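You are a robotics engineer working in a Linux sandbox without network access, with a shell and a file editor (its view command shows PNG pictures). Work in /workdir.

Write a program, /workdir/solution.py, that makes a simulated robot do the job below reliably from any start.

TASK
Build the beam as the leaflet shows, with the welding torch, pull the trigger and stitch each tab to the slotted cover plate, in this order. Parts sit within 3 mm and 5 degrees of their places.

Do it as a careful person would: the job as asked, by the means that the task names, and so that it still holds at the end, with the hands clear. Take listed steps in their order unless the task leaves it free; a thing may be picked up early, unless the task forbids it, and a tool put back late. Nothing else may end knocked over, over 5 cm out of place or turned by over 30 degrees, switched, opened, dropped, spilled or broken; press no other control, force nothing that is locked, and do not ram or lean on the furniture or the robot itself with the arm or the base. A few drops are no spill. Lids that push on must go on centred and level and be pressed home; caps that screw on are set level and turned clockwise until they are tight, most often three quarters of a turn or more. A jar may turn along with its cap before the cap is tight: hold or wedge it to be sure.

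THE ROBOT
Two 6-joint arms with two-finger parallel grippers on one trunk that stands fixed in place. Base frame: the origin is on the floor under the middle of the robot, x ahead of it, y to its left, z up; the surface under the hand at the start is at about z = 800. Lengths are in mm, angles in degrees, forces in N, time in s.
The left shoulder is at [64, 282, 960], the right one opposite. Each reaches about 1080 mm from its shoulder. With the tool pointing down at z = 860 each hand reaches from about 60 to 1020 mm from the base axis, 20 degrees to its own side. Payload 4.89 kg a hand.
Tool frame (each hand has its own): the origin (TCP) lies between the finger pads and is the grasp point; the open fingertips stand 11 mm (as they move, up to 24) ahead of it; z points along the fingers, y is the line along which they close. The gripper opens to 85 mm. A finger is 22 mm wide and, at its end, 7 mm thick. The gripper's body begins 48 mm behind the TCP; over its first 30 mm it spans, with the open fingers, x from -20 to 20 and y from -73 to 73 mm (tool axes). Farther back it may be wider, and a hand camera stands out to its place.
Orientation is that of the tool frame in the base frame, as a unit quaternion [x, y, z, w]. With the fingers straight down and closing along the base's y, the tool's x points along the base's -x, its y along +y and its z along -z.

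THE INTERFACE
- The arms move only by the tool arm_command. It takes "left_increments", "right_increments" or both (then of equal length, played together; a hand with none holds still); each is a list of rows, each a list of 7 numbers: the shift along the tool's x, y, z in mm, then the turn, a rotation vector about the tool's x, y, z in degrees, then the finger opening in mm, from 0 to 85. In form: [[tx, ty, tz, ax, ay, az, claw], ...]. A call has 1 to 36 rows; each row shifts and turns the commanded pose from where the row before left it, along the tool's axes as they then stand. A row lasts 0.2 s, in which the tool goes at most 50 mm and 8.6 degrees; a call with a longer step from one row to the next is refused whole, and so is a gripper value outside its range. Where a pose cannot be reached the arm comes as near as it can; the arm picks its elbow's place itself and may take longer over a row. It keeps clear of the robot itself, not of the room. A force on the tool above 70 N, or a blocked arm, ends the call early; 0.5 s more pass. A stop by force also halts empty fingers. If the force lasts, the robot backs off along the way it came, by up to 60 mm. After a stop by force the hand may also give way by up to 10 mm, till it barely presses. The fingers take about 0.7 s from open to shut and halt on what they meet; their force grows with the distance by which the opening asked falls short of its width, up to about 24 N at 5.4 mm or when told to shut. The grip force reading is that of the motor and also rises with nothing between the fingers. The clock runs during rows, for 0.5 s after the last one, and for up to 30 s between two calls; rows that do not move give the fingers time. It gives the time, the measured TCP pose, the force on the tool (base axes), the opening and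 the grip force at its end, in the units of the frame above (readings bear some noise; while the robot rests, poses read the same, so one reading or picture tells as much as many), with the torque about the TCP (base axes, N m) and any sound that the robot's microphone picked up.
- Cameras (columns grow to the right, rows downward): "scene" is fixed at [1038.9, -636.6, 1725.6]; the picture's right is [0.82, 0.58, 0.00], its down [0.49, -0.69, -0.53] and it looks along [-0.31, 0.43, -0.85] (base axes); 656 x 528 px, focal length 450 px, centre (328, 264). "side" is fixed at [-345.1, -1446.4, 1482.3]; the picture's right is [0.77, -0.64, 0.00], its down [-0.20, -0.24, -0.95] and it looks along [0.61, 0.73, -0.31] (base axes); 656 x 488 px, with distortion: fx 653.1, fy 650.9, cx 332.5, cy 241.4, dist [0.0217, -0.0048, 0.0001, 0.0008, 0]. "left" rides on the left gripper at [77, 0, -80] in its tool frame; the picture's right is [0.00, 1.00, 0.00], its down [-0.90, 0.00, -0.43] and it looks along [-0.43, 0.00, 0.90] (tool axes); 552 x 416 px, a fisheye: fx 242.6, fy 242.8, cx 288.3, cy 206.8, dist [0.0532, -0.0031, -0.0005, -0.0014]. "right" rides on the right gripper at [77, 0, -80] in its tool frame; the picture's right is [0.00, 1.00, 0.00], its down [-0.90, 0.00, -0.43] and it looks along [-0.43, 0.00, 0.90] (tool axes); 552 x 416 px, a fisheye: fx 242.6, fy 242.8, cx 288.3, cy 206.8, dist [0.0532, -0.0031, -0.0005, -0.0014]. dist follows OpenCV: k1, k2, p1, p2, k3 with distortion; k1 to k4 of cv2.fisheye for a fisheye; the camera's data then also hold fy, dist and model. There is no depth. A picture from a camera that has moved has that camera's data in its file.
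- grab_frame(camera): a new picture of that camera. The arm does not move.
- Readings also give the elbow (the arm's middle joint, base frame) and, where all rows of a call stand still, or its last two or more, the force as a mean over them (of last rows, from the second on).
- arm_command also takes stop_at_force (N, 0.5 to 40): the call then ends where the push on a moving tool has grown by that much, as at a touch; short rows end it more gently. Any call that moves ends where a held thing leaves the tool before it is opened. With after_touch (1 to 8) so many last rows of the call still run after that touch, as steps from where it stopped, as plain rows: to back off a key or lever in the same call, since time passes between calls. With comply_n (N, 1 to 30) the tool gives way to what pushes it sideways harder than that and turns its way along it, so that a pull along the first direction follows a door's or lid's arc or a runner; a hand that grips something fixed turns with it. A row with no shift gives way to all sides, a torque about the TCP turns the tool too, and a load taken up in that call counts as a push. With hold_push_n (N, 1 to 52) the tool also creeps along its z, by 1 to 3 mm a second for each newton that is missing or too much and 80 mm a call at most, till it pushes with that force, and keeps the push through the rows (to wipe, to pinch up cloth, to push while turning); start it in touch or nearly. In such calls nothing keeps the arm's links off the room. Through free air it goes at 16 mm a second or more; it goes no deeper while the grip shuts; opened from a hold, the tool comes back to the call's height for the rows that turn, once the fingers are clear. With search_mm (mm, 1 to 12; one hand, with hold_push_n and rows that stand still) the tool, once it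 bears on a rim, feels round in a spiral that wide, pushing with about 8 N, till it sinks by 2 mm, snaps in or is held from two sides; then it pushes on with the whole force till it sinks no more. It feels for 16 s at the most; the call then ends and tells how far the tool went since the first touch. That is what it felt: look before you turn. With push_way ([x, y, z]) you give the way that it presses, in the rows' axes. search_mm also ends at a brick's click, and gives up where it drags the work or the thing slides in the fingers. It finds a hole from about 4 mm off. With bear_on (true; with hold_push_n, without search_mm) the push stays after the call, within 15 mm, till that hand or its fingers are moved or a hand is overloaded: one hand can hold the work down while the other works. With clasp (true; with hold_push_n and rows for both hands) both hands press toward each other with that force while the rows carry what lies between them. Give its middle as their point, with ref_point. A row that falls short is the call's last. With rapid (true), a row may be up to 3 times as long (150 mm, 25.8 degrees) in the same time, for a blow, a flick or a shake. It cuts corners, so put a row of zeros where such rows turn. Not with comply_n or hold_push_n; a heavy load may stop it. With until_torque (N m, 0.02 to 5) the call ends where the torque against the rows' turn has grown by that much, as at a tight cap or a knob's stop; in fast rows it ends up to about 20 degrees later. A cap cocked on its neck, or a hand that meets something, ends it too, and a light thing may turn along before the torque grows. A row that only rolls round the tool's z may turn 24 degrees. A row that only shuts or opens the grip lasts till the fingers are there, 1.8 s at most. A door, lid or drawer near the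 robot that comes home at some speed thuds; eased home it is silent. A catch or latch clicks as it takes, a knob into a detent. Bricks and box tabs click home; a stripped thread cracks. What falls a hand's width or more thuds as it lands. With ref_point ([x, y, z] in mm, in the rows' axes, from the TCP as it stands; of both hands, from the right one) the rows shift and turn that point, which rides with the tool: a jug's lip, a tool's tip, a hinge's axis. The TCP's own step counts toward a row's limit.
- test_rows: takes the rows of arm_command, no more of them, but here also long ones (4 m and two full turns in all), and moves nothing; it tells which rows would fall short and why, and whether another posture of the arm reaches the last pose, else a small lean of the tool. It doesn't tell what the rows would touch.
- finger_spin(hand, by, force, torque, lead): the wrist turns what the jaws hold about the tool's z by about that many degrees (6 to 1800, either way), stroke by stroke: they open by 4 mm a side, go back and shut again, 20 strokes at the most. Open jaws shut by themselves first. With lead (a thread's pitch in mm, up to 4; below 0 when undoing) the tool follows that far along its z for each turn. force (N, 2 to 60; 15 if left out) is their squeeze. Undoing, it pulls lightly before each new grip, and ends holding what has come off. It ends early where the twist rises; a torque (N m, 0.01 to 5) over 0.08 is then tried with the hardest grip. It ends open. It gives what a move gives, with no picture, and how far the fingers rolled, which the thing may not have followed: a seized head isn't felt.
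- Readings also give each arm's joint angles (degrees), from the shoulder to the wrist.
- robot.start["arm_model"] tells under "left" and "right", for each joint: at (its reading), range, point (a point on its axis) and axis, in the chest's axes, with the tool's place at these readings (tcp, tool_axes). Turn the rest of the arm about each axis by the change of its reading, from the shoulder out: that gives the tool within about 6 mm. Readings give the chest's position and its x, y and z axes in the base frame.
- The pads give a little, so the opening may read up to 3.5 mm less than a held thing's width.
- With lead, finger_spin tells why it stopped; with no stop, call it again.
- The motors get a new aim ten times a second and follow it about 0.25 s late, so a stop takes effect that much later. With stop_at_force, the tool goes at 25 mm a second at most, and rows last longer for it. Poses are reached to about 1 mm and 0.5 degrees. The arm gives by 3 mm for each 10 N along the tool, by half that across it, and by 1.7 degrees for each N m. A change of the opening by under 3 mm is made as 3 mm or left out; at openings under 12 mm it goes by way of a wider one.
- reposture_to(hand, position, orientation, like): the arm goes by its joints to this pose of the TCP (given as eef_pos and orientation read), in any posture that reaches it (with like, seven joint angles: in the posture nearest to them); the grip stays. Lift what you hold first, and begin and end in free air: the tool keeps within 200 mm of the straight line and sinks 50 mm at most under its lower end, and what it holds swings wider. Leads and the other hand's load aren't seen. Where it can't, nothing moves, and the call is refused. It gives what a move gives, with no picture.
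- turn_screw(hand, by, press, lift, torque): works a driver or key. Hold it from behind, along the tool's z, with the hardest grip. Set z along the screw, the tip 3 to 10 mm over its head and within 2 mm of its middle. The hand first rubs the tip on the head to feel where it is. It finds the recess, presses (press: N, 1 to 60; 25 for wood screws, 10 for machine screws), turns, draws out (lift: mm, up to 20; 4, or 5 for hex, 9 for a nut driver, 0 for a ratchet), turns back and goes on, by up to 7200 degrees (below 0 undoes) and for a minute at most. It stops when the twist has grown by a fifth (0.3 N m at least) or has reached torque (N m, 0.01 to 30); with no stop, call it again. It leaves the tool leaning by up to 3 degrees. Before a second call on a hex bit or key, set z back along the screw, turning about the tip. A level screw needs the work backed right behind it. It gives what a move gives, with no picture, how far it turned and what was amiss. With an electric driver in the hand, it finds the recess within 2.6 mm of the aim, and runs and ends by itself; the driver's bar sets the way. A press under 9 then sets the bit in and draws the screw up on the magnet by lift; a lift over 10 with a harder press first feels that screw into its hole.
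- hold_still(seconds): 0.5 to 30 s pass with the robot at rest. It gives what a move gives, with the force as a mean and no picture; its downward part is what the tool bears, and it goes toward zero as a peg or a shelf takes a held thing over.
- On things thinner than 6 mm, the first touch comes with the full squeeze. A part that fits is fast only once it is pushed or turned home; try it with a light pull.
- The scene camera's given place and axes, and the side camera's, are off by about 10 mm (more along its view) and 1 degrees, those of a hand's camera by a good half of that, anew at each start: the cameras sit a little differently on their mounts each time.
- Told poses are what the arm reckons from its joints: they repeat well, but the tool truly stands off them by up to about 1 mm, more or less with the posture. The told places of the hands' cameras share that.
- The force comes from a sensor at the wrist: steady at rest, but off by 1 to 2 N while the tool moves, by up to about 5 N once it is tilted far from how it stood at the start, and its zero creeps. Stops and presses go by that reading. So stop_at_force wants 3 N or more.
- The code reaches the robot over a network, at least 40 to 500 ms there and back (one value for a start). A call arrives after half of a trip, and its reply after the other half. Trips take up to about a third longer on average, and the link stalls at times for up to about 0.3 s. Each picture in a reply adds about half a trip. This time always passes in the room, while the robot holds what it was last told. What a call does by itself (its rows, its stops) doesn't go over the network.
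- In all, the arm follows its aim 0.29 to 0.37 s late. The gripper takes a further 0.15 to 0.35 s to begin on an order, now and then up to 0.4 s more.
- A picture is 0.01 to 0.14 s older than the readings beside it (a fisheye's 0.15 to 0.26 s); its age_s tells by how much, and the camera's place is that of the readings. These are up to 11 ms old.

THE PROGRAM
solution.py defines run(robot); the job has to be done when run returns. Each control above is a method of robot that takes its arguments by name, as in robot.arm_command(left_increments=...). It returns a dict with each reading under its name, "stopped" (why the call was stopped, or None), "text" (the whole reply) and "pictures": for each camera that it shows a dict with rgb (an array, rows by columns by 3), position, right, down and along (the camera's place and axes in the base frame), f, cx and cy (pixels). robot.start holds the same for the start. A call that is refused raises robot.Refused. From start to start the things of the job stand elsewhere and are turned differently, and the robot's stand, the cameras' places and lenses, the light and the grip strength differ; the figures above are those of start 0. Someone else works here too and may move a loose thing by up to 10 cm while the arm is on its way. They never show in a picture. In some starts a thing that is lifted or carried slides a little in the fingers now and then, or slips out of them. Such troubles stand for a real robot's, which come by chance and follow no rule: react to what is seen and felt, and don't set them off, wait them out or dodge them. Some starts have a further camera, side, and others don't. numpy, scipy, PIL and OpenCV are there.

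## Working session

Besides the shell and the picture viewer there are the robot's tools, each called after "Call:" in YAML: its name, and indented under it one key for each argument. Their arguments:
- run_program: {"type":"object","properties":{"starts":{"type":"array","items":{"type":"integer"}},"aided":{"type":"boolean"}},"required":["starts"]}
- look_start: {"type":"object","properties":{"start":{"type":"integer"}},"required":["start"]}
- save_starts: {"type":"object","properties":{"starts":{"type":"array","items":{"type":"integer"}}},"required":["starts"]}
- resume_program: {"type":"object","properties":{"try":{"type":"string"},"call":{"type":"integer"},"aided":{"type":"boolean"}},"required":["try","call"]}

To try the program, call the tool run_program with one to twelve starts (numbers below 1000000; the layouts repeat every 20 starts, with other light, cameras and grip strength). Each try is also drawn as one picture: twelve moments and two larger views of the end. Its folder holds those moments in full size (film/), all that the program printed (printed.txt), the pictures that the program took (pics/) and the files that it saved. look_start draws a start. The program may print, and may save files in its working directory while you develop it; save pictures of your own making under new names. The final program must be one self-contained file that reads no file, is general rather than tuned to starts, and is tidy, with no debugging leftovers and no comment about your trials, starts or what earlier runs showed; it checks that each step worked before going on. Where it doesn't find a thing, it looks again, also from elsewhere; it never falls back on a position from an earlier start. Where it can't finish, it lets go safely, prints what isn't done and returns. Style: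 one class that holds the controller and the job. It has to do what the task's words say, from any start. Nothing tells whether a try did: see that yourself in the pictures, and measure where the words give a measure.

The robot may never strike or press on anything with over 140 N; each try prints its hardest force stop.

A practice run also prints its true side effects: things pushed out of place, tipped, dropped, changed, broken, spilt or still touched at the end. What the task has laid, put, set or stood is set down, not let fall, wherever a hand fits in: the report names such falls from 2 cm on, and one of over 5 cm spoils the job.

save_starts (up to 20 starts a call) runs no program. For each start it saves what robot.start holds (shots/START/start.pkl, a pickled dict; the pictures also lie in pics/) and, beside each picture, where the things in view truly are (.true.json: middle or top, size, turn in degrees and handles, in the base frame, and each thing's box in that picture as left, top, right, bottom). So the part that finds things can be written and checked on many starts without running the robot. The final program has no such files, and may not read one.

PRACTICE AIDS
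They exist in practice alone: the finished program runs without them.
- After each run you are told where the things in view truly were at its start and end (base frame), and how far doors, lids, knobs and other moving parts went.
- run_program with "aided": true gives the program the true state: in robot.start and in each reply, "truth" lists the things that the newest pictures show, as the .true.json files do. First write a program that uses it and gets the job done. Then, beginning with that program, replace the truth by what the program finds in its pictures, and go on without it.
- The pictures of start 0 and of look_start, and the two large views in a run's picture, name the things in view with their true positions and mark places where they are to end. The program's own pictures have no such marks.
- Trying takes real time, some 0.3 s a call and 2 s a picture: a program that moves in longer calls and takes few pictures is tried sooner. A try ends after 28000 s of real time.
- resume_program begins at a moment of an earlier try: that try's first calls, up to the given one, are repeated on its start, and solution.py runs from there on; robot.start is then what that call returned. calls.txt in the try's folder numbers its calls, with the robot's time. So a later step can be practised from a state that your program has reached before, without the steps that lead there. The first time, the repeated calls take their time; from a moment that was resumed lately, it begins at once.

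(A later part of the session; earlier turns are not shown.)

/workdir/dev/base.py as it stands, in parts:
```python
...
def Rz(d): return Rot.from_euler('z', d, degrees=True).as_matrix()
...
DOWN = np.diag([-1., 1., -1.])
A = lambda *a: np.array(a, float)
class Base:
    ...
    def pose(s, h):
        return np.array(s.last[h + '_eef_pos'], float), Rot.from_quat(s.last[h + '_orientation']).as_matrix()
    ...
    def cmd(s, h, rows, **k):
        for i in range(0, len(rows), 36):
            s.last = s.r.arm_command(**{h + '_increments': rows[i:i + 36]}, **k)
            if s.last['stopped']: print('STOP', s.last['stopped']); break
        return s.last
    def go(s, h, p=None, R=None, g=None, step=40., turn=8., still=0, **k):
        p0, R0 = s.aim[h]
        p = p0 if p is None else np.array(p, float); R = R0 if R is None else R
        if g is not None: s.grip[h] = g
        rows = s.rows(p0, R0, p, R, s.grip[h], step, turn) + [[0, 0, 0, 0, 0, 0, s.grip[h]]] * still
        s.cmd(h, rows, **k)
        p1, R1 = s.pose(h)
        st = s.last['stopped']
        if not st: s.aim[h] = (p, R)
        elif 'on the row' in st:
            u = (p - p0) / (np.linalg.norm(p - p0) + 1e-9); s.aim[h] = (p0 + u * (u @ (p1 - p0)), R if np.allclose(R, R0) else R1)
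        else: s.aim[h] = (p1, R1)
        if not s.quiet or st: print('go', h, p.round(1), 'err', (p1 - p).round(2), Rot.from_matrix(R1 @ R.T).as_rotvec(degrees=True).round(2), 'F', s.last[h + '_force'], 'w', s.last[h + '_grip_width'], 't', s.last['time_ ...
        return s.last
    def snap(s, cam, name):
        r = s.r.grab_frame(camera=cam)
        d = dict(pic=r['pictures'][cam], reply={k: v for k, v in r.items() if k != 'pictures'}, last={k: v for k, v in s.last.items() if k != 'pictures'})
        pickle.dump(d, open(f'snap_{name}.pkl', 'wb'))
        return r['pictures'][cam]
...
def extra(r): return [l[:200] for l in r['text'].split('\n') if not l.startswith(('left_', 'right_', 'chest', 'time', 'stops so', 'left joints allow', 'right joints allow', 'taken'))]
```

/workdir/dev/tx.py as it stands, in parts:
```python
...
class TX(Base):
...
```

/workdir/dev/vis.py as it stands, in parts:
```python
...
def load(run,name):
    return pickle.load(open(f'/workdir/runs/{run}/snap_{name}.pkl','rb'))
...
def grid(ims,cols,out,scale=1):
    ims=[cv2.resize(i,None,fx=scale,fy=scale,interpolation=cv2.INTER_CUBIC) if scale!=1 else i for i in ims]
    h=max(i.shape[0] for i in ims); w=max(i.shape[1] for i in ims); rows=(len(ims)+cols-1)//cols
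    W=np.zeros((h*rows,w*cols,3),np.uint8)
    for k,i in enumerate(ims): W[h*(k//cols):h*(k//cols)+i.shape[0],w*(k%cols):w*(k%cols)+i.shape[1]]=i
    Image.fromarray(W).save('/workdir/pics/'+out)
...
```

View /workdir/runs/029_start0/film.png

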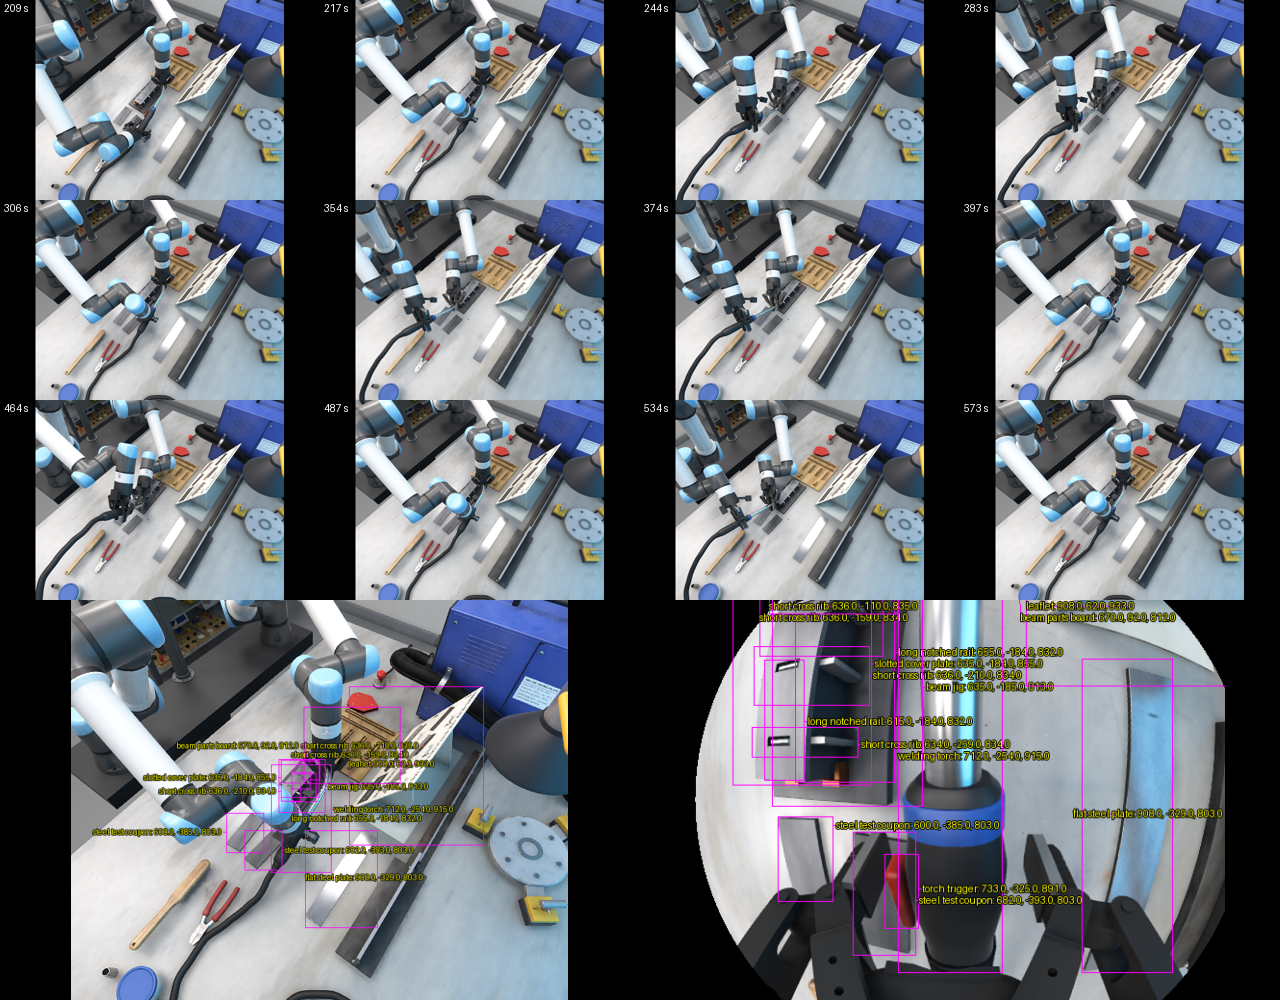

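```bash
cd /workdir; cat > dev/e26.py <<'EOF'
def run(robot):
    b = TX(robot); b.quiet = True
    T = robot.start['truth']
    def get(n, T): return [t for t in T if t['name'] == n]
    def truth(h): return robot.grab_frame(camera=h)['truth']
    J = np.array(get('beam jig', T)[0]['centre']); J[2] = 0
    BASE = {'left': A(60, 420, 0), 'right': A(60, -420, 0)}
    PARK = {'left': A(450, 330, 1050), 'right': A(450, -380, 1050)}
    for h in PARK: b.go(h, PARK[h], DOWN)
    def near(T, n, p):
        c = get(n, T)
        return min(c, key=lambda t: np.linalg.norm(np.array(t['centre']) - p)) if c else None
    b.go('left', J + A(-20, 200, 1050), DOWN); T = truth('left')
    rails = sorted(get('long notched rail', T), key=lambda t: t['centre'][1])
    ribs = sorted(get('short cross rib', T), key=lambda t: t['centre'][0])
    jobs = [(rails[0], A(20, 0, 0)), (rails[1], A(-20, 0, 0))] + [(r, A(0, y, 0)) for r, y in zip(ribs, (-75, -25, 25, 75))] + [(get('slotted cover plate', T)[0], A(0, 0, 0))]
    cur = 'left'; ff = []
    for k, (t, off) in enumerate(jobs):
        n = t['name']; p = np.array(t['centre']); q = J + off
        d = {h: max(np.linalg.norm((p - BASE[h])[:2]), np.linalg.norm((q - BASE[h])[:2])) for h in BASE}
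        h = 'left' if d['left'] < 900 else min(d, key=d.get)
        if cur and cur != h: b.go(cur, PARK[cur], DOWN)
        cur = h
        zp, zq, op = (838, 863, 70) if 'cover' in n else (855, 856, 22)
        Rp = Rz(t['yaw']) @ DOWN; Rq = DOWN if 'rib' in n else Rz(-90) @ DOWN
        b.go(h, A(p[0], p[1], 920), Rp, g=op)
        tt = truth(h); t2 = near(tt, n, p)
        if np.linalg.norm(np.array(t2['centre']) - t['centre']) > 1: print(k, 'MOVED', t['centre'], t['yaw'], t2['centre'], t2['yaw'], t2['tilt']); b.snap(h, f'moved{k}')
        p = np.array(t2['centre']); Rp = Rz(t2['yaw']) @ DOWN
        b.go(h, A(p[0], p[1], 900), Rp, g=op)
        b.go(h, A(p[0], p[1], zp), Rp, step=10, stop_at_force=8)
        b.go(h, g=0, still=5); ff.append(b.last[h + '_finger_force']); dz = p[2] - zp
        def hand_off(tag):
            tt = truth(h); P, R = b.pose(h); t3 = near(tt, n, P - A(0, 0, 25)); e = np.array(t3['centre']) - P - A(0, 0, dz)
            if np.linalg.norm(e) > 1.8 or t3['tilt'] > 1.5: print(k, tag, 'in hand', (R.T @ e).round(1), 'tilt', t3['tilt'], 'w', b.last[h + '_grip_width'], b.last[h + '_finger_force'], t3['centre'], extra(b.last)); b.snap(h, f'slip{k}{tag}')
            jig = get('beam jig', tt)
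            if jig and np.linalg.norm((jig[0]['centre'] - J)[:2]) > 1.5: print(k, 'JIG', jig[0]['centre'], jig[0]['yaw'])
            return e
        b.go(h, A(p[0], p[1], 910), step=15); hand_off('lift')
        b.go(h, A(q[0], q[1], 910), Rq, still=1); e = hand_off('carry') * [1, 1, 0]
        if np.linalg.norm(e) < 1.6: e = e * 0
        if np.linalg.norm(e) > 30: print('lost'); return
        b.go(h, A(q[0], q[1], zq - 3) - e, step=4, stop_at_force=8)
        if abs(b.pose(h)[0][2] - zq - 1.5) > 2: print(k, 'end', (b.pose(h)[0] - A(q[0], q[1], zq)).round(1), b.last[h + '_force'])
        b.go(h, g=op if 'cover' in n else 16, still=3)
        b.go(h, b.aim[h][0] * [1, 1, 0] + A(0, 0, 910), step=15)
    b.go(cur, PARK[cur], DOWN)
    b.go('right', J + A(150, -230, 950), DOWN); t = get('welding torch', truth('right'))
    print('ff', ff, 'torch', t and t[0]['centre'] - J)
EOF
sed -i "s/if s.last\['stopped'\]: print('STOP', s.last\['stopped'\]); break/if s.last['stopped']:\n                if 'on the row' not in s.last['stopped']: print('STOP', s.last['stopped'])\n                break/; s/if not s.quiet or st: print('go'/if not s.quiet: print('go'/" dev/base.py
cat dev/base.py dev/tx.py dev/e26.py > solution.py; python -m py_compile solution.py
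```

```text
(no output)
```

Call:
run_program:
  starts: [1,2,3,4,5,6,7,8]
  aided: true

```text
start 1: the program ran to its end; ended at 158 s after 92 calls; force stops 0; side effects: none; picture: runs/030_start1/film.png
truly, at the start (base frame, mm): long notched rail middle [615.0, 297.0, 829.0], turned 0.0 degrees; long notched rail middle [615.0, 257.0, 829.0], turned 0.0 degrees; short cross rib middle [534.0, 187.0, 831.0], turned -90.0 degrees; short cross rib middle [588.0, 187.0, 831.0], turned -90.0 degrees; short cross rib middle [642.0, 187.0, 831.0], turned -90.0 degrees; short cross rib middle [696.0, 187.0, 831.0], turned -90.0 degrees; slotted cover plate middle [615.0, 91.0, 827.0], turned 0.0 degrees; welding torch middle [745.0, -241.0, 814.0], turned -144.0 degrees; trigger mode dial middle [730.0, 495.0, 1068.0], turned to 0.0 degrees (shut 0.0, open 70.0); steel test coupon middle [550.0, -285.0, 803.0], turned -86.0 degrees; leaflet middle [865.0, 160.0, 933.0], turned -90.0 degrees; gas test button middle [733.0, 562.0, 985.0], slid to -0.0 (shut 0.0, open 4.0); beam parts board middle [615.0, 185.0, 812.0], turned -90.0 degrees; beam jig middle [585.0, -85.0, 813.0], turned -90.0 degrees; welding magnet middle [555.0, 376.0, 808.0], turned 10.0 degrees; steel test coupon middle [713.0, -313.0, 803.0], turned -113.0 degrees
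truly, at the end (base frame, mm): long notched rail middle [565.0, -85.0, 832.0], turned -90.0 degrees; long notched rail middle [605.0, -85.0, 832.0], turned -90.0 degrees; short cross rib middle [586.0, -160.0, 834.0], turned 0.0 degrees; short cross rib middle [586.0, -110.0, 834.0], turned 0.0 degrees; short cross rib middle [586.0, -60.0, 834.0], turned 0.0 degrees; short cross rib middle [586.0, -9.0, 834.0], turned 0.0 degrees; slotted cover plate middle [586.0, -84.0, 854.0], turned -90.0 degrees; welding torch middle [745.0, -241.0, 814.0], turned -144.0 degrees; torch trigger middle [761.0, -318.0, 815.0], slid to -0.0 (shut 0.0, open 4.0); steel test coupon middle [713.0, -313.0, 803.0], turned -113.0 degrees; flat steel plate middle [897.0, -254.0, 803.0], turned -95.0 degrees; steel test coupon middle [550.0, -285.0, 803.0], turned -86.0 degrees; pliers middle [632.0, -512.0, 808.0], turned -82.0 degrees; welding magnet middle [555.0, 376.0, 808.0], turned 10.0 degrees; gas nozzle middle [720.0, -67.0, 813.0], turned -144.0 degrees; tall steel tee joint middle [1000.0, -254.0, 858.0], turned -90.0 degrees
truly, parts that move: trigger mode dial turns from 0 (shut) to 70 (open) degrees: 0 at the start, 0 to 0 on the way, 0 at the end; gas test button slides from 0 (shut) to 4 (open) mm: -0 at the start, -0 to -0 on the way, -0 at the end; torch trigger slides from 0 (shut) to 4 (open) mm: -0 at the start, -0 to -0 on the way, -0 at the end
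0 end [-0.1 -0.1  7.6] [-0.2, -1.8, -1.9]
2 carry in hand [-1.4  0.  -1.6] tilt 0 w 4.2 21.3 [586.0, -159.0, 887.0] []
ff [21.4, 22.2, 21.4, 21.8, 21.4, 21.9, 24.3] torch [ 160. -156.  814.]

start 2: the program ran to its end; ended at 70 s after 39 calls; force stops 0; side effects: none; picture: runs/030_start2/film.png
truly, at the start (base frame, mm): long notched rail middle [601.0, 245.0, 829.0], turned 1.0 degrees; long notched rail middle [602.0, 205.0, 829.0], turned 1.0 degrees; short cross rib middle [522.0, 134.0, 831.0], turned -89.0 degrees; short cross rib middle [576.0, 135.0, 831.0], turned -89.0 degrees; short cross rib middle [630.0, 135.0, 831.0], turned -89.0 degrees; short cross rib middle [684.0, 136.0, 831.0], turned -89.0 degrees; slotted cover plate middle [604.0, 39.0, 827.0], turned 1.0 degrees; welding torch middle [745.0, -291.0, 814.0], turned -144.0 degrees; beam parts board middle [603.0, 133.0, 812.0], turned -89.0 degrees; welding magnet middle [555.0, 326.0, 808.0], turned 10.0 degrees; trigger mode dial middle [730.0, 445.0, 1068.0], turned to 0.0 degrees (shut 0.0, open 70.0); steel test coupon middle [550.0, -335.0, 803.0], turned -86.0 degrees; beam jig middle [585.0, -135.0, 813.0], turned -90.0 degrees; steel test coupon middle [695.0, -348.0, 803.0], turned -95.0 degrees; torch trigger middle [761.0, -368.0, 815.0], slid to -0.0 (shut 0.0, open 4.0); gas nozzle middle [720.0, -117.0, 813.0], turned -144.0 degrees
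truly, at the end (base frame, mm): long notched rail middle [565.0, -135.0, 832.0], turned -90.0 degrees; long notched rail middle [605.0, -135.0, 832.0], turned -90.0 degrees; short cross rib middle [522.0, 134.0, 831.0], turned -89.0 degrees; short cross rib middle [576.0, 135.0, 831.0], turned -89.0 degrees; short cross rib middle [630.0, 135.0, 831.0], turned -89.0 degrees; short cross rib middle [684.0, 136.0, 831.0], turned -89.0 degrees; slotted cover plate middle [604.0, 39.0, 827.0], turned 1.0 degrees; welding torch middle [745.0, -291.0, 814.0], turned -144.0 degrees; beam jig middle [585.0, -135.0, 813.0], turned -90.0 degrees; steel test coupon middle [550.0, -335.0, 803.0], turned -86.0 degrees; gas nozzle middle [720.0, -117.0, 813.0], turned -144.0 degrees; steel test coupon middle [695.0, -348.0, 803.0], turned -95.0 degrees; torch trigger middle [761.0, -368.0, 815.0], slid to -0.0 (shut 0.0, open 4.0); flat steel plate middle [857.0, -292.0, 803.0], turned -82.0 degrees; wire brush middle [545.0, -600.0, 820.0], turned 93.0 degrees; pliers middle [632.0, -562.0, 808.0], turned -82.0 degrees
truly, parts that move: trigger mode dial turns from 0 (shut) to 70 (open) degrees: 0 at the start, 0 to 0 on the way, 0 at the end; torch trigger slides from 0 (shut) to 4 (open) mm: -0 at the start, -0 to -0 on the way, -0 at the end; gas test button slides from 0 (shut) to 4 (open) mm: -0 at the start, -0 to -0 on the way, -0 at the end
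0 end [ 0.3 -0.6  9. ] [-0.5, -2.4, -0.5]
STOP stopped in row 4 (left hand): the held thing left the tool; the commanded pose is now the measured one
2 lift in hand [-0.5  0.  54.2] tilt 0 w 0.0 19.3 [522.0, 134.0, 831.0] ['stopped in row 4 (left hand): the held thing left the tool; the commanded pose is now the measured one']
2 carry in hand [  7.8 345.1  55.2] tilt 0 w 0.0 19.4 [576.0, 135.0, 831.0] []
lost

start 3: the program ran to its end; ended at 22 s after 15 calls; force stops 0; side effects: none; picture: runs/030_start3/film.png
truly, at the start (base frame, mm): long notched rail middle [615.0, 247.0, 829.0], turned 0.0 degrees; long notched rail middle [615.0, 207.0, 829.0], turned 0.0 degrees; short cross rib middle [534.0, 137.0, 831.0], turned -90.0 degrees; short cross rib middle [588.0, 137.0, 831.0], turned -90.0 degrees; short cross rib middle [642.0, 137.0, 831.0], turned -90.0 degrees; short cross rib middle [696.0, 137.0, 831.0], turned -90.0 degrees; slotted cover plate middle [615.0, 41.0, 827.0], turned 0.0 degrees; welding torch middle [745.0, -291.0, 814.0], turned -144.0 degrees; beam jig middle [585.0, -135.0, 813.0], turned -90.0 degrees; trigger mode dial middle [730.0, 445.0, 1068.0], turned to 0.0 degrees (shut 0.0, open 70.0); gas nozzle middle [720.0, -117.0, 813.0], turned -144.0 degrees; welding magnet middle [555.0, 326.0, 808.0], turned 10.0 degrees; steel test coupon middle [550.0, -335.0, 803.0], turned -86.0 degrees; beam parts board middle [615.0, 135.0, 812.0], turned -90.0 degrees; steel test coupon middle [693.0, -368.0, 803.0], turned -99.0 degrees; gas test button middle [733.0, 512.0, 985.0], slid to -0.0 (shut 0.0, open 4.0)
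truly, at the end (base frame, mm): long notched rail middle [615.0, 247.0, 829.0], turned 0.0 degrees; long notched rail middle [614.0, 207.0, 829.0], turned 0.0 degrees; short cross rib middle [534.0, 137.0, 831.0], turned -90.0 degrees; short cross rib middle [588.0, 137.0, 831.0], turned -90.0 degrees; short cross rib middle [642.0, 137.0, 831.0], turned -90.0 degrees; short cross rib middle [696.0, 137.0, 831.0], turned -90.0 degrees; slotted cover plate middle [615.0, 41.0, 827.0], turned 0.0 degrees; welding torch middle [745.0, -291.0, 814.0], turned -144.0 degrees; beam jig middle [585.0, -135.0, 813.0], turned -90.0 degrees; gas nozzle middle [720.0, -117.0, 813.0], turned -144.0 degrees; steel test coupon middle [550.0, -335.0, 803.0], turned -86.0 degrees; steel test coupon middle [693.0, -368.0, 803.0], turned -99.0 degrees; beam parts board middle [615.0, 135.0, 812.0], turned -90.0 degrees; torch trigger middle [761.0, -368.0, 815.0], slid to -0.0 (shut 0.0, open 4.0); wire brush middle [545.0, -600.0, 820.0], turned 93.0 degrees; flat steel plate middle [870.0, -317.0, 803.0], turned -101.0 degrees
truly, parts that move: trigger mode dial turns from 0 (shut) to 70 (open) degrees: 0 at the start, 0 to 0 on the way, 0 at the end; gas test button slides from 0 (shut) to 4 (open) mm: -0 at the start, -0 to -0 on the way, -0 at the end; torch trigger slides from 0 (shut) to 4 (open) mm: -0 at the start, -0 to -0 on the way, -0 at the end
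STOP stopped in row 4 (left hand): the held thing left the tool; the commanded pose is now the measured one
0 lift in hand [ 1.2 -0.6 54.8] tilt 0 w 0.0 22.4 [614.0, 207.0, 829.0] ['stopped in row 4 (left hand): the held thing left the tool; the commanded pose is now the measured one']
0 carry in hand [342.    8.3  55.5] tilt 0 w 0.0 22.0 [614.0, 207.0, 829.0] []
lost

start 4: the program ran to its end; ended at 164 s after 95 calls; force stops 0; side effects: none; picture: runs/030_start4/film.png
truly, at the start (base frame, mm): long notched rail middle [715.0, 347.0, 829.0], turned 0.0 degrees; long notched rail middle [715.0, 307.0, 829.0], turned 0.0 degrees; short cross rib middle [634.0, 237.0, 831.0], turned -90.0 degrees; short cross rib middle [688.0, 237.0, 831.0], turned -90.0 degrees; short cross rib middle [742.0, 237.0, 831.0], turned -90.0 degrees; short cross rib middle [796.0, 237.0, 831.0], turned -90.0 degrees; slotted cover plate middle [715.0, 141.0, 827.0], turned 0.0 degrees; welding torch middle [845.0, -191.0, 814.0], turned -144.0 degrees; beam jig middle [685.0, -35.0, 813.0], turned -90.0 degrees; steel test coupon middle [650.0, -235.0, 803.0], turned -86.0 degrees; welding magnet middle [655.0, 426.0, 808.0], turned 10.0 degrees; beam parts board middle [715.0, 235.0, 812.0], turned -90.0 degrees; gas nozzle middle [820.0, -17.0, 813.0], turned -144.0 degrees; magnetic earth clamp middle [645.0, 565.0, 831.0], turned -90.0 degrees; steel test coupon middle [800.0, -244.0, 803.0], turned -88.0 degrees; trigger mode dial middle [830.0, 545.0, 1068.0], turned to 0.0 degrees (shut 0.0, open 70.0)
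truly, at the end (base frame, mm): long notched rail middle [665.0, -35.0, 832.0], turned -90.0 degrees; long notched rail middle [706.0, -35.0, 832.0], turned -90.0 degrees; short cross rib middle [686.0, -109.0, 835.0], turned 0.0 degrees; short cross rib middle [686.0, -59.0, 834.0], turned 0.0 degrees; short cross rib middle [686.0, -9.0, 834.0], turned 0.0 degrees; short cross rib middle [688.0, 40.0, 854.0], turned 0.0 degrees; slotted cover plate middle [687.0, -34.0, 866.0], turned -90.0 degrees; welding torch middle [845.0, -191.0, 814.0], turned -144.0 degrees; torch trigger middle [861.0, -268.0, 815.0], slid to -0.0 (shut 0.0, open 4.0); steel test coupon middle [800.0, -244.0, 803.0], turned -88.0 degrees; flat steel plate middle [981.0, -186.0, 803.0], turned -101.0 degrees; steel test coupon middle [650.0, -235.0, 803.0], turned -86.0 degrees; pliers middle [732.0, -462.0, 808.0], turned -82.0 degrees; gas nozzle middle [820.0, -17.0, 813.0], turned -144.0 degrees; tall steel tee joint middle [1100.0, -204.0, 858.0], turned -90.0 degrees; wire brush middle [645.0, -500.0, 820.0], turned 93.0 degrees
truly, parts that move: trigger mode dial turns from 0 (shut) to 70 (open) degrees: 0 at the start, 0 to 0 on the way, 0 at the end; torch trigger slides from 0 (shut) to 4 (open) mm: -0 at the start, -0 to -0 on the way, -0 at the end; gas test button slides from 0 (shut) to 4 (open) mm: -0 at the start, -0 to -0 on the way, -0 at the end
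0 end [-0.3 -1.2  8.9] [-0.3, -3.5, -1.1]
1 end [ 0.  -0.1 14.3] [0.3, -0.4, -3.1]
3 carry in hand [-1.9  0.4 -1.1] tilt 0 w 4.1 25.1 [687.0, -59.0, 886.0] []
4 carry in hand [-2.2  0.5 -0.6] tilt 0 w 4.1 25.5 [688.0, -9.0, 886.0] []
5 carry in hand [-2.1  0.5 -0.7] tilt 0 w 4.1 26.1 [688.0, 42.0, 886.0] []
5 end [ 0.5  0.3 21.1] [-0.2, -1.0, 1.2]
6 carry in hand [ 2.5  0.3 -1. ] tilt 0 w 49.7 28.4 [687.0, -31.0, 899.0] []
6 end [ 1.6 -1.3 12.4] [0.1, -1.3, -2.9]
ff [25.7, 26.0, 25.9, 25.0, 25.2, 25.3, 28.9] torch [ 160. -156.  814.]

start 5: the program ran to its end; ended at 198 s after 96 calls; force stops 0; side effects: none; picture: runs/030_start5/film.png
truly, at the start (base frame, mm): long notched rail middle [715.0, 197.0, 829.0], turned 0.0 degrees; long notched rail middle [715.0, 157.0, 829.0], turned 0.0 degrees; short cross rib middle [634.0, 87.0, 831.0], turned -90.0 degrees; short cross rib middle [688.0, 87.0, 831.0], turned -90.0 degrees; short cross rib middle [742.0, 87.0, 831.0], turned -90.0 degrees; short cross rib middle [796.0, 87.0, 831.0], turned -90.0 degrees; slotted cover plate middle [715.0, -9.0, 827.0], turned 0.0 degrees; welding torch middle [845.0, -341.0, 814.0], turned -144.0 degrees; steel test coupon middle [650.0, -385.0, 803.0], turned -86.0 degrees; beam jig middle [685.0, -185.0, 813.0], turned -90.0 degrees; steel test coupon middle [773.0, -418.0, 803.0], turned -118.0 degrees; welding magnet middle [655.0, 276.0, 808.0], turned 10.0 degrees; gas nozzle middle [820.0, -167.0, 813.0], turned -144.0 degrees; beam parts board middle [715.0, 85.0, 812.0], turned -90.0 degrees; trigger mode dial middle [830.0, 395.0, 1068.0], turned to 0.0 degrees (shut 0.0, open 70.0); torch trigger middle [861.0, -417.0, 815.0], slid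 to -0.0 (shut 0.0, open 4.0)
truly, at the end (base frame, mm): long notched rail middle [665.0, -185.0, 832.0], turned -90.0 degrees; long notched rail middle [705.0, -185.0, 832.0], turned -90.0 degrees; short cross rib middle [685.0, -260.0, 834.0], turned 0.0 degrees; short cross rib middle [686.0, -209.0, 834.0], turned 0.0 degrees; short cross rib middle [686.0, -160.0, 834.0], turned 0.0 degrees; short cross rib middle [685.0, -110.0, 834.0], turned 0.0 degrees; slotted cover plate middle [686.0, -185.0, 854.0], turned -90.0 degrees; welding torch middle [845.0, -341.0, 814.0], turned -144.0 degrees; torch trigger middle [861.0, -417.0, 815.0], slid to -0.0 (shut 0.0, open 4.0); steel test coupon middle [773.0, -418.0, 803.0], turned -118.0 degrees; flat steel plate middle [954.0, -322.0, 803.0], turned -95.0 degrees; steel test coupon middle [650.0, -385.0, 803.0], turned -86.0 degrees; pliers middle [733.0, -612.0, 808.0], turned -82.0 degrees; gas nozzle middle [820.0, -167.0, 813.0], turned -144.0 degrees; tall steel tee joint middle [1100.0, -354.0, 858.0], turned -90.0 degrees; wire brush middle [645.0, -650.0, 820.0], turned 93.0 degrees
truly, parts that move: trigger mode dial turns from 0 (shut) to 70 (open) degrees: 0 at the start, 0 to 0 on the way, 0 at the end; torch trigger slides from 0 (shut) to 4 (open) mm: -0 at the start, -0 to -0 on the way, -0 at the end; gas test button slides from 0 (shut) to 4 (open) mm: -0 at the start, -0 to -0 on the way, -0 at the end; current dial turns from 0 (shut) to 200 (open) degrees: 100 at the start, 100 to 100 on the way, 100 at the end
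0 carry in hand [-0.1  0.1  4. ] tilt 0 w 4.0 28.1 [705.0, -185.0, 881.0] []
0 end [0.3 0.5 5.4] [-0.7, -1.4, -1.0]
1 carry in hand [0.6 0.2 1.7] tilt 0 w 4.0 27.9 [665.0, -184.0, 882.0] []
1 end [0.5 0.  4. ] [-0.8, -0.8, -1.6]
4 lift in hand [ 0.9 -0.  -1.7] tilt 0 w 4.0 27.9 [742.0, 87.0, 887.0] []
5 end [ 0.5 -0.8  5.6] [0.4, -1.2, 0.8]
ff [27.7, 27.9, 27.8, 27.2, 27.3, 27.0, 30.4] torch [ 160. -156.  814.]

start 6: the program ran to its end; ended at 184 s after 92 calls; force stops 0; side effects: none; picture: runs/030_start6/film.png
truly, at the start (base frame, mm): long notched rail middle [615.0, 347.0, 829.0], turned 0.0 degrees; long notched rail middle [615.0, 307.0, 829.0], turned 0.0 degrees; short cross rib middle [534.0, 237.0, 831.0], turned -90.0 degrees; short cross rib middle [588.0, 237.0, 831.0], turned -90.0 degrees; short cross rib middle [642.0, 237.0, 831.0], turned -90.0 degrees; short cross rib middle [696.0, 237.0, 831.0], turned -90.0 degrees; slotted cover plate middle [615.0, 141.0, 827.0], turned 0.0 degrees; welding torch middle [745.0, -191.0, 814.0], turned -144.0 degrees; beam jig middle [585.0, -35.0, 813.0], turned -90.0 degrees; trigger mode dial middle [730.0, 545.0, 1068.0], turned to 0.0 degrees (shut 0.0, open 70.0); steel test coupon middle [550.0, -235.0, 803.0], turned -86.0 degrees; steel test coupon middle [658.0, -241.0, 803.0], turned -109.0 degrees; gas nozzle middle [720.0, -17.0, 813.0], turned -144.0 degrees; gas test button middle [733.0, 612.0, 985.0], slid to -0.0 (shut 0.0, open 4.0); torch trigger middle [761.0, -268.0, 815.0], slid to -0.0 (shut 0.0, open 4.0); welding magnet middle [555.0, 426.0, 808.0], turned 10.0 degrees
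truly, at the end (base frame, mm): long notched rail middle [565.0, -35.0, 832.0], turned -90.0 degrees; long notched rail middle [605.0, -35.0, 832.0], turned -90.0 degrees; short cross rib middle [585.0, -110.0, 834.0], turned 0.0 degrees; short cross rib middle [588.0, -59.0, 854.0], turned 0.0 degrees; short cross rib middle [587.0, -9.0, 854.0], turned 0.0 degrees; short cross rib middle [585.0, 41.0, 834.0], turned 0.0 degrees; slotted cover plate middle [587.0, -34.0, 874.0], turned -89.0 degrees; welding torch middle [745.0, -191.0, 814.0], turned -144.0 degrees; torch trigger middle [761.0, -268.0, 815.0], slid to -0.0 (shut 0.0, open 4.0); steel test coupon middle [658.0, -241.0, 803.0], turned -109.0 degrees; flat steel plate middle [873.0, -168.0, 803.0], turned -92.0 degrees; steel test coupon middle [550.0, -235.0, 803.0], turned -86.0 degrees; pliers middle [632.0, -462.0, 808.0], turned -82.0 degrees; welding magnet middle [555.0, 426.0, 808.0], turned 10.0 degrees; gas nozzle middle [720.0, -17.0, 813.0], turned -144.0 degrees; tall steel tee joint middle [1000.0, -204.0, 858.0], turned -90.0 degrees
truly, parts that move: trigger mode dial turns from 0 (shut) to 70 (open) degrees: 0 at the start, 0 to 0 on the way, 0 at the end; gas test button slides from 0 (shut) to 4 (open) mm: -0 at the start, -0 to -0 on the way, -0 at the end; torch trigger slides from 0 (shut) to 4 (open) mm: -0 at the start, -0 to -0 on the way, -0 at the end
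0 end [ 1.6  0.5 15.4] [0.0, -0.9, -1.0]
1 end [ 1.2  0.4 15.4] [-0.5, -0.7, -2.1]
2 end [ 1.9  0.9 34.4] [0.8, -0.4, 2.1]
3 end [ 1.7  0.7 21.9] [-0.3, -1.1, 1.5]
4 end [ 1.6  0.6 22. ] [-0.1, -0.8, 2.1]
5 end [ 0.6  0.7 21.3] [-0.1, -0.4, 0.9]
6 carry in hand [ 2.  -0.1 -0.4] tilt 0 w 49.9 37.6 [586.0, -32.0, 899.0] []
6 end [ 2.  -0.4 21.7] [-0.8, -0.1, -1.2]
ff [34.8, 34.5, 34.5, 34.4, 34.7, 34.4, 37.2] torch [ 160. -156.  814.]

start 7: the program ran to its end; ended at 170 s after 91 calls; force stops 0; side effects: none; picture: runs/030_start7/film.png
truly, at the start (base frame, mm): long notched rail middle [665.0, 247.0, 829.0], turned 0.0 degrees; long notched rail middle [665.0, 207.0, 829.0], turned 0.0 degrees; short cross rib middle [584.0, 137.0, 831.0], turned -90.0 degrees; short cross rib middle [638.0, 137.0, 831.0], turned -90.0 degrees; short cross rib middle [692.0, 137.0, 831.0], turned -90.0 degrees; short cross rib middle [746.0, 137.0, 831.0], turned -90.0 degrees; slotted cover plate middle [665.0, 41.0, 827.0], turned 0.0 degrees; welding torch middle [795.0, -291.0, 814.0], turned -144.0 degrees; trigger mode dial middle [780.0, 445.0, 1068.0], turned to 0.0 degrees (shut 0.0, open 70.0); steel test coupon middle [600.0, -335.0, 803.0], turned -86.0 degrees; gas test button middle [783.0, 512.0, 985.0], slid to -0.0 (shut 0.0, open 4.0); beam jig middle [635.0, -135.0, 813.0], turned -90.0 degrees; steel test coupon middle [693.0, -356.0, 803.0], turned -102.0 degrees; welding magnet middle [605.0, 326.0, 808.0], turned 10.0 degrees; current dial middle [780.0, 565.0, 1068.0], turned to 100.0 degrees (shut 0.0, open 200.0); magnetic earth clamp middle [595.0, 465.0, 831.0], turned -90.0 degrees
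truly, at the end (base frame, mm): long notched rail middle [615.0, -135.0, 832.0], turned -90.0 degrees; long notched rail middle [655.0, -135.0, 832.0], turned -90.0 degrees; short cross rib middle [635.0, -210.0, 834.0], turned 0.0 degrees; short cross rib middle [636.0, -160.0, 834.0], turned 0.0 degrees; short cross rib middle [635.0, -110.0, 834.0], turned 0.0 degrees; short cross rib middle [636.0, -60.0, 834.0], turned 0.0 degrees; slotted cover plate middle [636.0, -135.0, 854.0], turned -90.0 degrees; welding torch middle [795.0, -291.0, 814.0], turned -144.0 degrees; torch trigger middle [811.0, -368.0, 815.0], slid to -0.0 (shut 0.0, open 4.0); steel test coupon middle [693.0, -356.0, 803.0], turned -102.0 degrees; flat steel plate middle [902.0, -275.0, 803.0], turned -95.0 degrees; steel test coupon middle [600.0, -335.0, 803.0], turned -86.0 degrees; pliers middle [682.0, -562.0, 808.0], turned -82.0 degrees; gas nozzle middle [770.0, -117.0, 813.0], turned -144.0 degrees; welding magnet middle [605.0, 326.0, 808.0], turned 10.0 degrees; tall steel tee joint middle [1050.0, -304.0, 858.0], turned -90.0 degrees
truly, parts that move: trigger mode dial turns from 0 (shut) to 70 (open) degrees: 0 at the start, 0 to 0 on the way, 0 at the end; gas test button slides from 0 (shut) to 4 (open) mm: -0 at the start, -0 to -0 on the way, -0 at the end; current dial turns from 0 (shut) to 200 (open) degrees: 100 at the start, 100 to 100 on the way, 100 at the end; torch trigger slides from 0 (shut) to 4 (open) mm: -0 at the start, -0 to -0 on the way, -0 at the end
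ff [31.4, 31.2, 31.4, 31.7, 31.4, 31.5, 34.9] torch [ 160. -156.  814.]

start 8: the program ran to its end; ended at 141 s after 80 calls; force stops 0; side effects: none; picture: runs/030_start8/film.png
truly, at the start (base frame, mm): long notched rail middle [615.0, 247.0, 829.0], turned 0.0 degrees; long notched rail middle [615.0, 207.0, 829.0], turned 0.0 degrees; short cross rib middle [534.0, 137.0, 831.0], turned -90.0 degrees; short cross rib middle [588.0, 137.0, 831.0], turned -90.0 degrees; short cross rib middle [642.0, 137.0, 831.0], turned -90.0 degrees; short cross rib middle [696.0, 137.0, 831.0], turned -90.0 degrees; slotted cover plate middle [615.0, 41.0, 827.0], turned 0.0 degrees; welding torch middle [745.0, -291.0, 814.0], turned -144.0 degrees; beam parts board middle [615.0, 135.0, 812.0], turned -90.0 degrees; beam jig middle [585.0, -135.0, 813.0], turned -90.0 degrees; steel test coupon middle [550.0, -335.0, 803.0], turned -86.0 degrees; welding magnet middle [555.0, 326.0, 808.0], turned 10.0 degrees; steel test coupon middle [645.0, -361.0, 803.0], turned -85.0 degrees; gas nozzle middle [720.0, -117.0, 813.0], turned -144.0 degrees; torch trigger middle [761.0, -368.0, 815.0], slid to -0.0 (shut 0.0, open 4.0); gas test button middle [733.0, 512.0, 985.0], slid to -0.0 (shut 0.0, open 4.0)
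truly, at the end (base frame, mm): long notched rail middle [541.0, -136.0, 822.0], turned -81.0 degrees; long notched rail middle [580.0, -145.0, 832.0], turned -81.0 degrees; short cross rib middle [456.0, -148.0, 802.0], turned 164.0 degrees; short cross rib middle [702.0, -199.0, 802.0], turned 177.0 degrees; short cross rib middle [669.0, -101.0, 809.0], turned 166.0 degrees; short cross rib middle [696.0, 137.0, 831.0], turned -90.0 degrees; slotted cover plate middle [615.0, 41.0, 827.0], turned 0.0 degrees; welding torch middle [746.0, -291.0, 814.0], turned -145.0 degrees; beam jig middle [560.0, -148.0, 813.0], turned -81.0 degrees; gas nozzle middle [723.0, -116.0, 813.0], turned -145.0 degrees; beam parts board middle [615.0, 135.0, 812.0], turned -90.0 degrees; steel test coupon middle [550.0, -335.0, 803.0], turned -86.0 degrees; wire brush middle [545.0, -600.0, 820.0], turned 93.0 degrees; steel test coupon middle [645.0, -361.0, 803.0], turned -85.0 degrees; leaflet middle [865.0, 110.0, 933.0], turned -90.0 degrees; pliers middle [632.0, -562.0, 808.0], turned -82.0 degrees
truly, parts that move: torch trigger slides from 0 (shut) to 4 (open) mm: -0 at the start, -0 to -0 on the way, -0 at the end; gas test button slides from 0 (shut) to 4 (open) mm: -0 at the start, -0 to -0 on the way, -0 at the end; trigger mode dial turns from 0 (shut) to 70 (open) degrees: 0 at the start, 0 to 0 on the way, 0 at the end
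0 carry in hand [ 0.1 -0.4  4.1] tilt 0 w 4.0 40.3 [605.0, -135.0, 880.0] []
0 end [ 0.1  0.  15.1] [-0.1, -0.7, -2.7]
1 lift in hand [ 0.3 -0.2  1.9] tilt 0 w 4.0 40.5 [615.0, 247.0, 882.0] []
1 carry in hand [ 0.7 -0.2  2.2] tilt 1 w 4.0 40.0 [566.0, -134.0, 883.0] []
1 JIG [560.0, -148.0, 813.0] -81.0
1 end [ 0.6 -0.8 53.4] [0.0, -0.2, -2.6]
2 JIG [560.0, -148.0, 813.0] -81.0
2 carry in hand [-0.8 -0.5  6.2] tilt 0 w 4.0 39.8 [586.0, -210.0, 880.0] []
2 JIG [560.0, -148.0, 813.0] -81.0
2 end [ 0.8  0.4 48.1] [0.2, -0.4, 0.6]
3 JIG [560.0, -148.0, 813.0] -81.0
3 JIG [560.0, -148.0, 813.0] -81.0
3 end [ 0.6  0.3 41.3] [0.0, -0.4, 0.6]
4 lift in hand [-0.5  0.4 -1.7] tilt 0 w 4.0 40.4 [643.0, 137.0, 887.0] []
4 JIG [560.0, -148.0, 813.0] -81.0
4 JIG [560.0, -148.0, 813.0] -81.0
4 end [ 0.4  0.5 41.9] [0.3, -0.5, 0.8]
STOP stopped in row 4 (left hand): the held thing left the tool; the commanded pose is now the measured one
5 lift in hand [-0.4 -0.3 54.4] tilt 0 w 0.0 35.9 [696.0, 137.0, 831.0] ['stopped in row 4 (left hand): the held thing left the tool; the commanded pose is now the measured one']
5 carry in hand [-84.9 -40.4  76.4] tilt 95 w 0.0 35.3 [669.0, -101.0, 809.0] []
5 JIG [560.0, -148.0, 813.0] -81.0
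lost
```

```bash
cd /workdir/dev; python -c "
from vis import *
ims=[load('004_start0',n)['pic']['rgb'] for n in ('rj0','rf0','lb0','lb3','ribhand2','railhand2')]
grid(ims,3,'a.png',1.)
for n in ('rj0','rf0','lb0','lb3','ribhand2','railhand2'): print(n,load('004_start0',n)['pic']['position'])
print([k for k in load('004_start0','rj0')['pic']])
"; cat e3.py | head -50
```

```text
rj0 [ 548.4 -185.6  991. ]
rf0 [634.2 -86.6 955.4]
lb0 [ 567.9   86.2 1028.3]
lb3 [ 664.2   88.  1050.1]
ribhand2 [ 481.6    2.  1079.4]
railhand2 [ 4.8280e+02 -3.0000e-01  1.0805e+03]
['position', 'right', 'down', 'along', 'f', 'cx', 'cy', 'fy', 'dist', 'model', 'age_s', 'rgb']
def run(robot):
    b = Base(robot)
    J = A(635, -185, 810); B = A(665, 85, 830)
    b.go('left', A(500, 350, 1100), DOWN)
    for i, (yaw, tilt, d) in enumerate([(0, 0, 200), (0, 25, 200), (45, 25, 200), (90, 25, 200), (90, 0, 170), (-45, 10, 200), (-90, 25, 200), (-90, 0, 170)]):
        b.look('right', J, d, Rz(yaw) @ Ry(tilt) @ DOWN, f'rj{i}')
    b.look('right', J + A(0, 100, 10), 135, Ry(25) @ DOWN, 'rf0')
    b.look('right', J + A(0, -100, 10), 135, Ry(25) @ DOWN, 'rf1')
    b.go('right', A(500, -350, 1050), DOWN)
    for i, (yaw, tilt, d) in enumerate([(0, 0, 220), (0, 25, 220), (-45, 10, 220), (-90, 25, 220), (-90, 0, 200), (45, 10, 220)]):
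        b.look('left', B, d, Rz(yaw) @ Ry(tilt) @ DOWN, f'lb{i}')
    b.look('left', A(665, -9, 830), 150, Ry(25) @ DOWN, 'lc0')
    b.look('left', A(665, 177, 850), 150, Ry(25) @ DOWN, 'lr0')
    # rib in hand
    R = Rz(-90) @ DOWN
    b.go('left', A(584, 87, 920), R, g=25, still=2)
    b.go('left', A(584, 87, 860), R, step=15, still=2)
    b.snap('left', 'ribpre')
    b.go('left', g=0, still=5)
    b.go('left', A(584, 87, 900), R, step=10, still=2)
    b.snap('left', 'ribhand')
    b.go('left', A(560, 0, 1000), DOWN, still=2)
    b.snap('left', 'ribhand2')
    b.go('right', A(560, -300, 1000), Rz(90) @ Ry(-50) @ DOWN)
    b.look('right', A(560, 0, 978), 150, Rz(90) @ Ry(-55) @ DOWN, 'ribside')
    b.go('right', A(500, -350, 1050), DOWN)
    b.go('left', A(584, 87, 900), R, still=2)
    b.go('left', A(584, 87, 859), R, step=5, still=2, stop_at_force=5)
    b.go('left', g=25, still=3)
    b.go('left', A(584, 87, 920), R)
    b.go('left', A(665, 157, 920), DOWN, still=2)
    b.go('left', A(665, 157, 855), DOWN, step=15, still=2)
    b.go('left', g=0, still=5)
    b.go('left', A(665, 157, 920), DOWN, step=10, still=2)
    b.snap('left', 'railhand')
    b.go('left', A(560, 0, 1000), DOWN, still=2)
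    b.snap('left', 'railhand2')
    b.go('right', A(560, -300, 1000), Rz(90) @ Ry(-50) @ DOWN)
    b.look('right', A(560, 0, 978), 170, Rz(90) @ Ry(-55) @ DOWN, 'railside')
    print(b.last['text'])
```

View /workdir/pics/a.png

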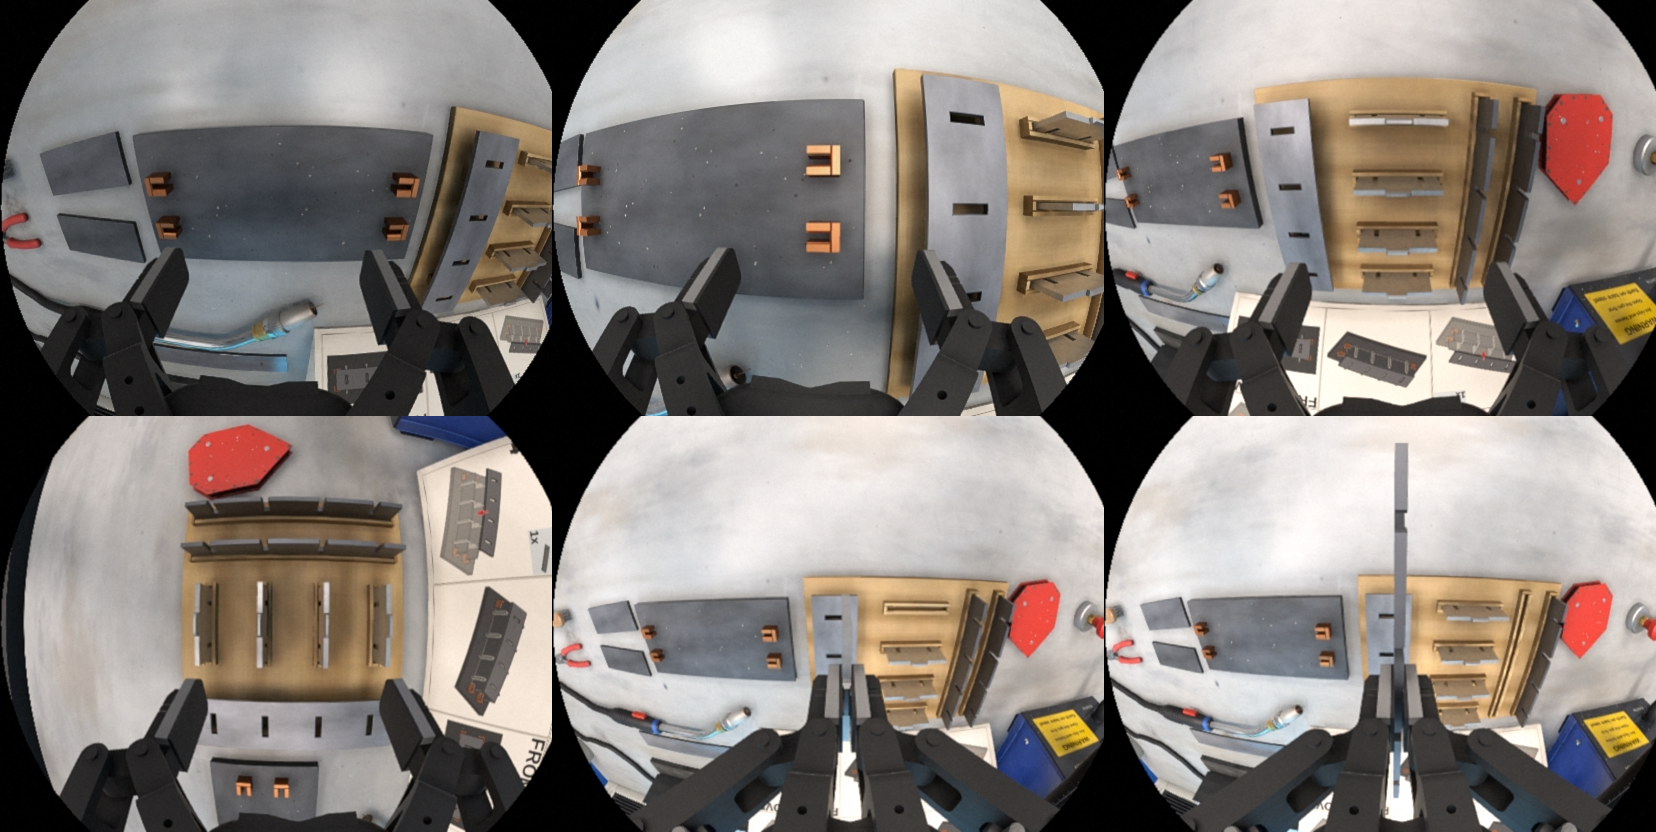

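```bash
cd /workdir/dev; python -c "
from vis import *
L=lambda n:load('004_start0',n)['pic']['rgb']
g=lambda i:(255*(i/255.)**.7).astype(np.uint8)
ims=[L('rf0')[130:265,230:320],L('rf0')[90:225,440:530],L('rf0')[100:235,370:460]]
a=[cv2.resize(g(i),None,fx=4.5,fy=4.5,interpolation=cv2.INTER_CUBIC) for i in ims]
b=[cv2.resize(g(i),None,fx=3,fy=3,interpolation=cv2.INTER_CUBIC) for i in (L('ribside')[120:300,220:355],L('lr0')[100:280,210:345],L('ribhand')[140:320,220:355])]
grid(a+b,3,'a.png',1.)
"
```

```text
(no output)
```

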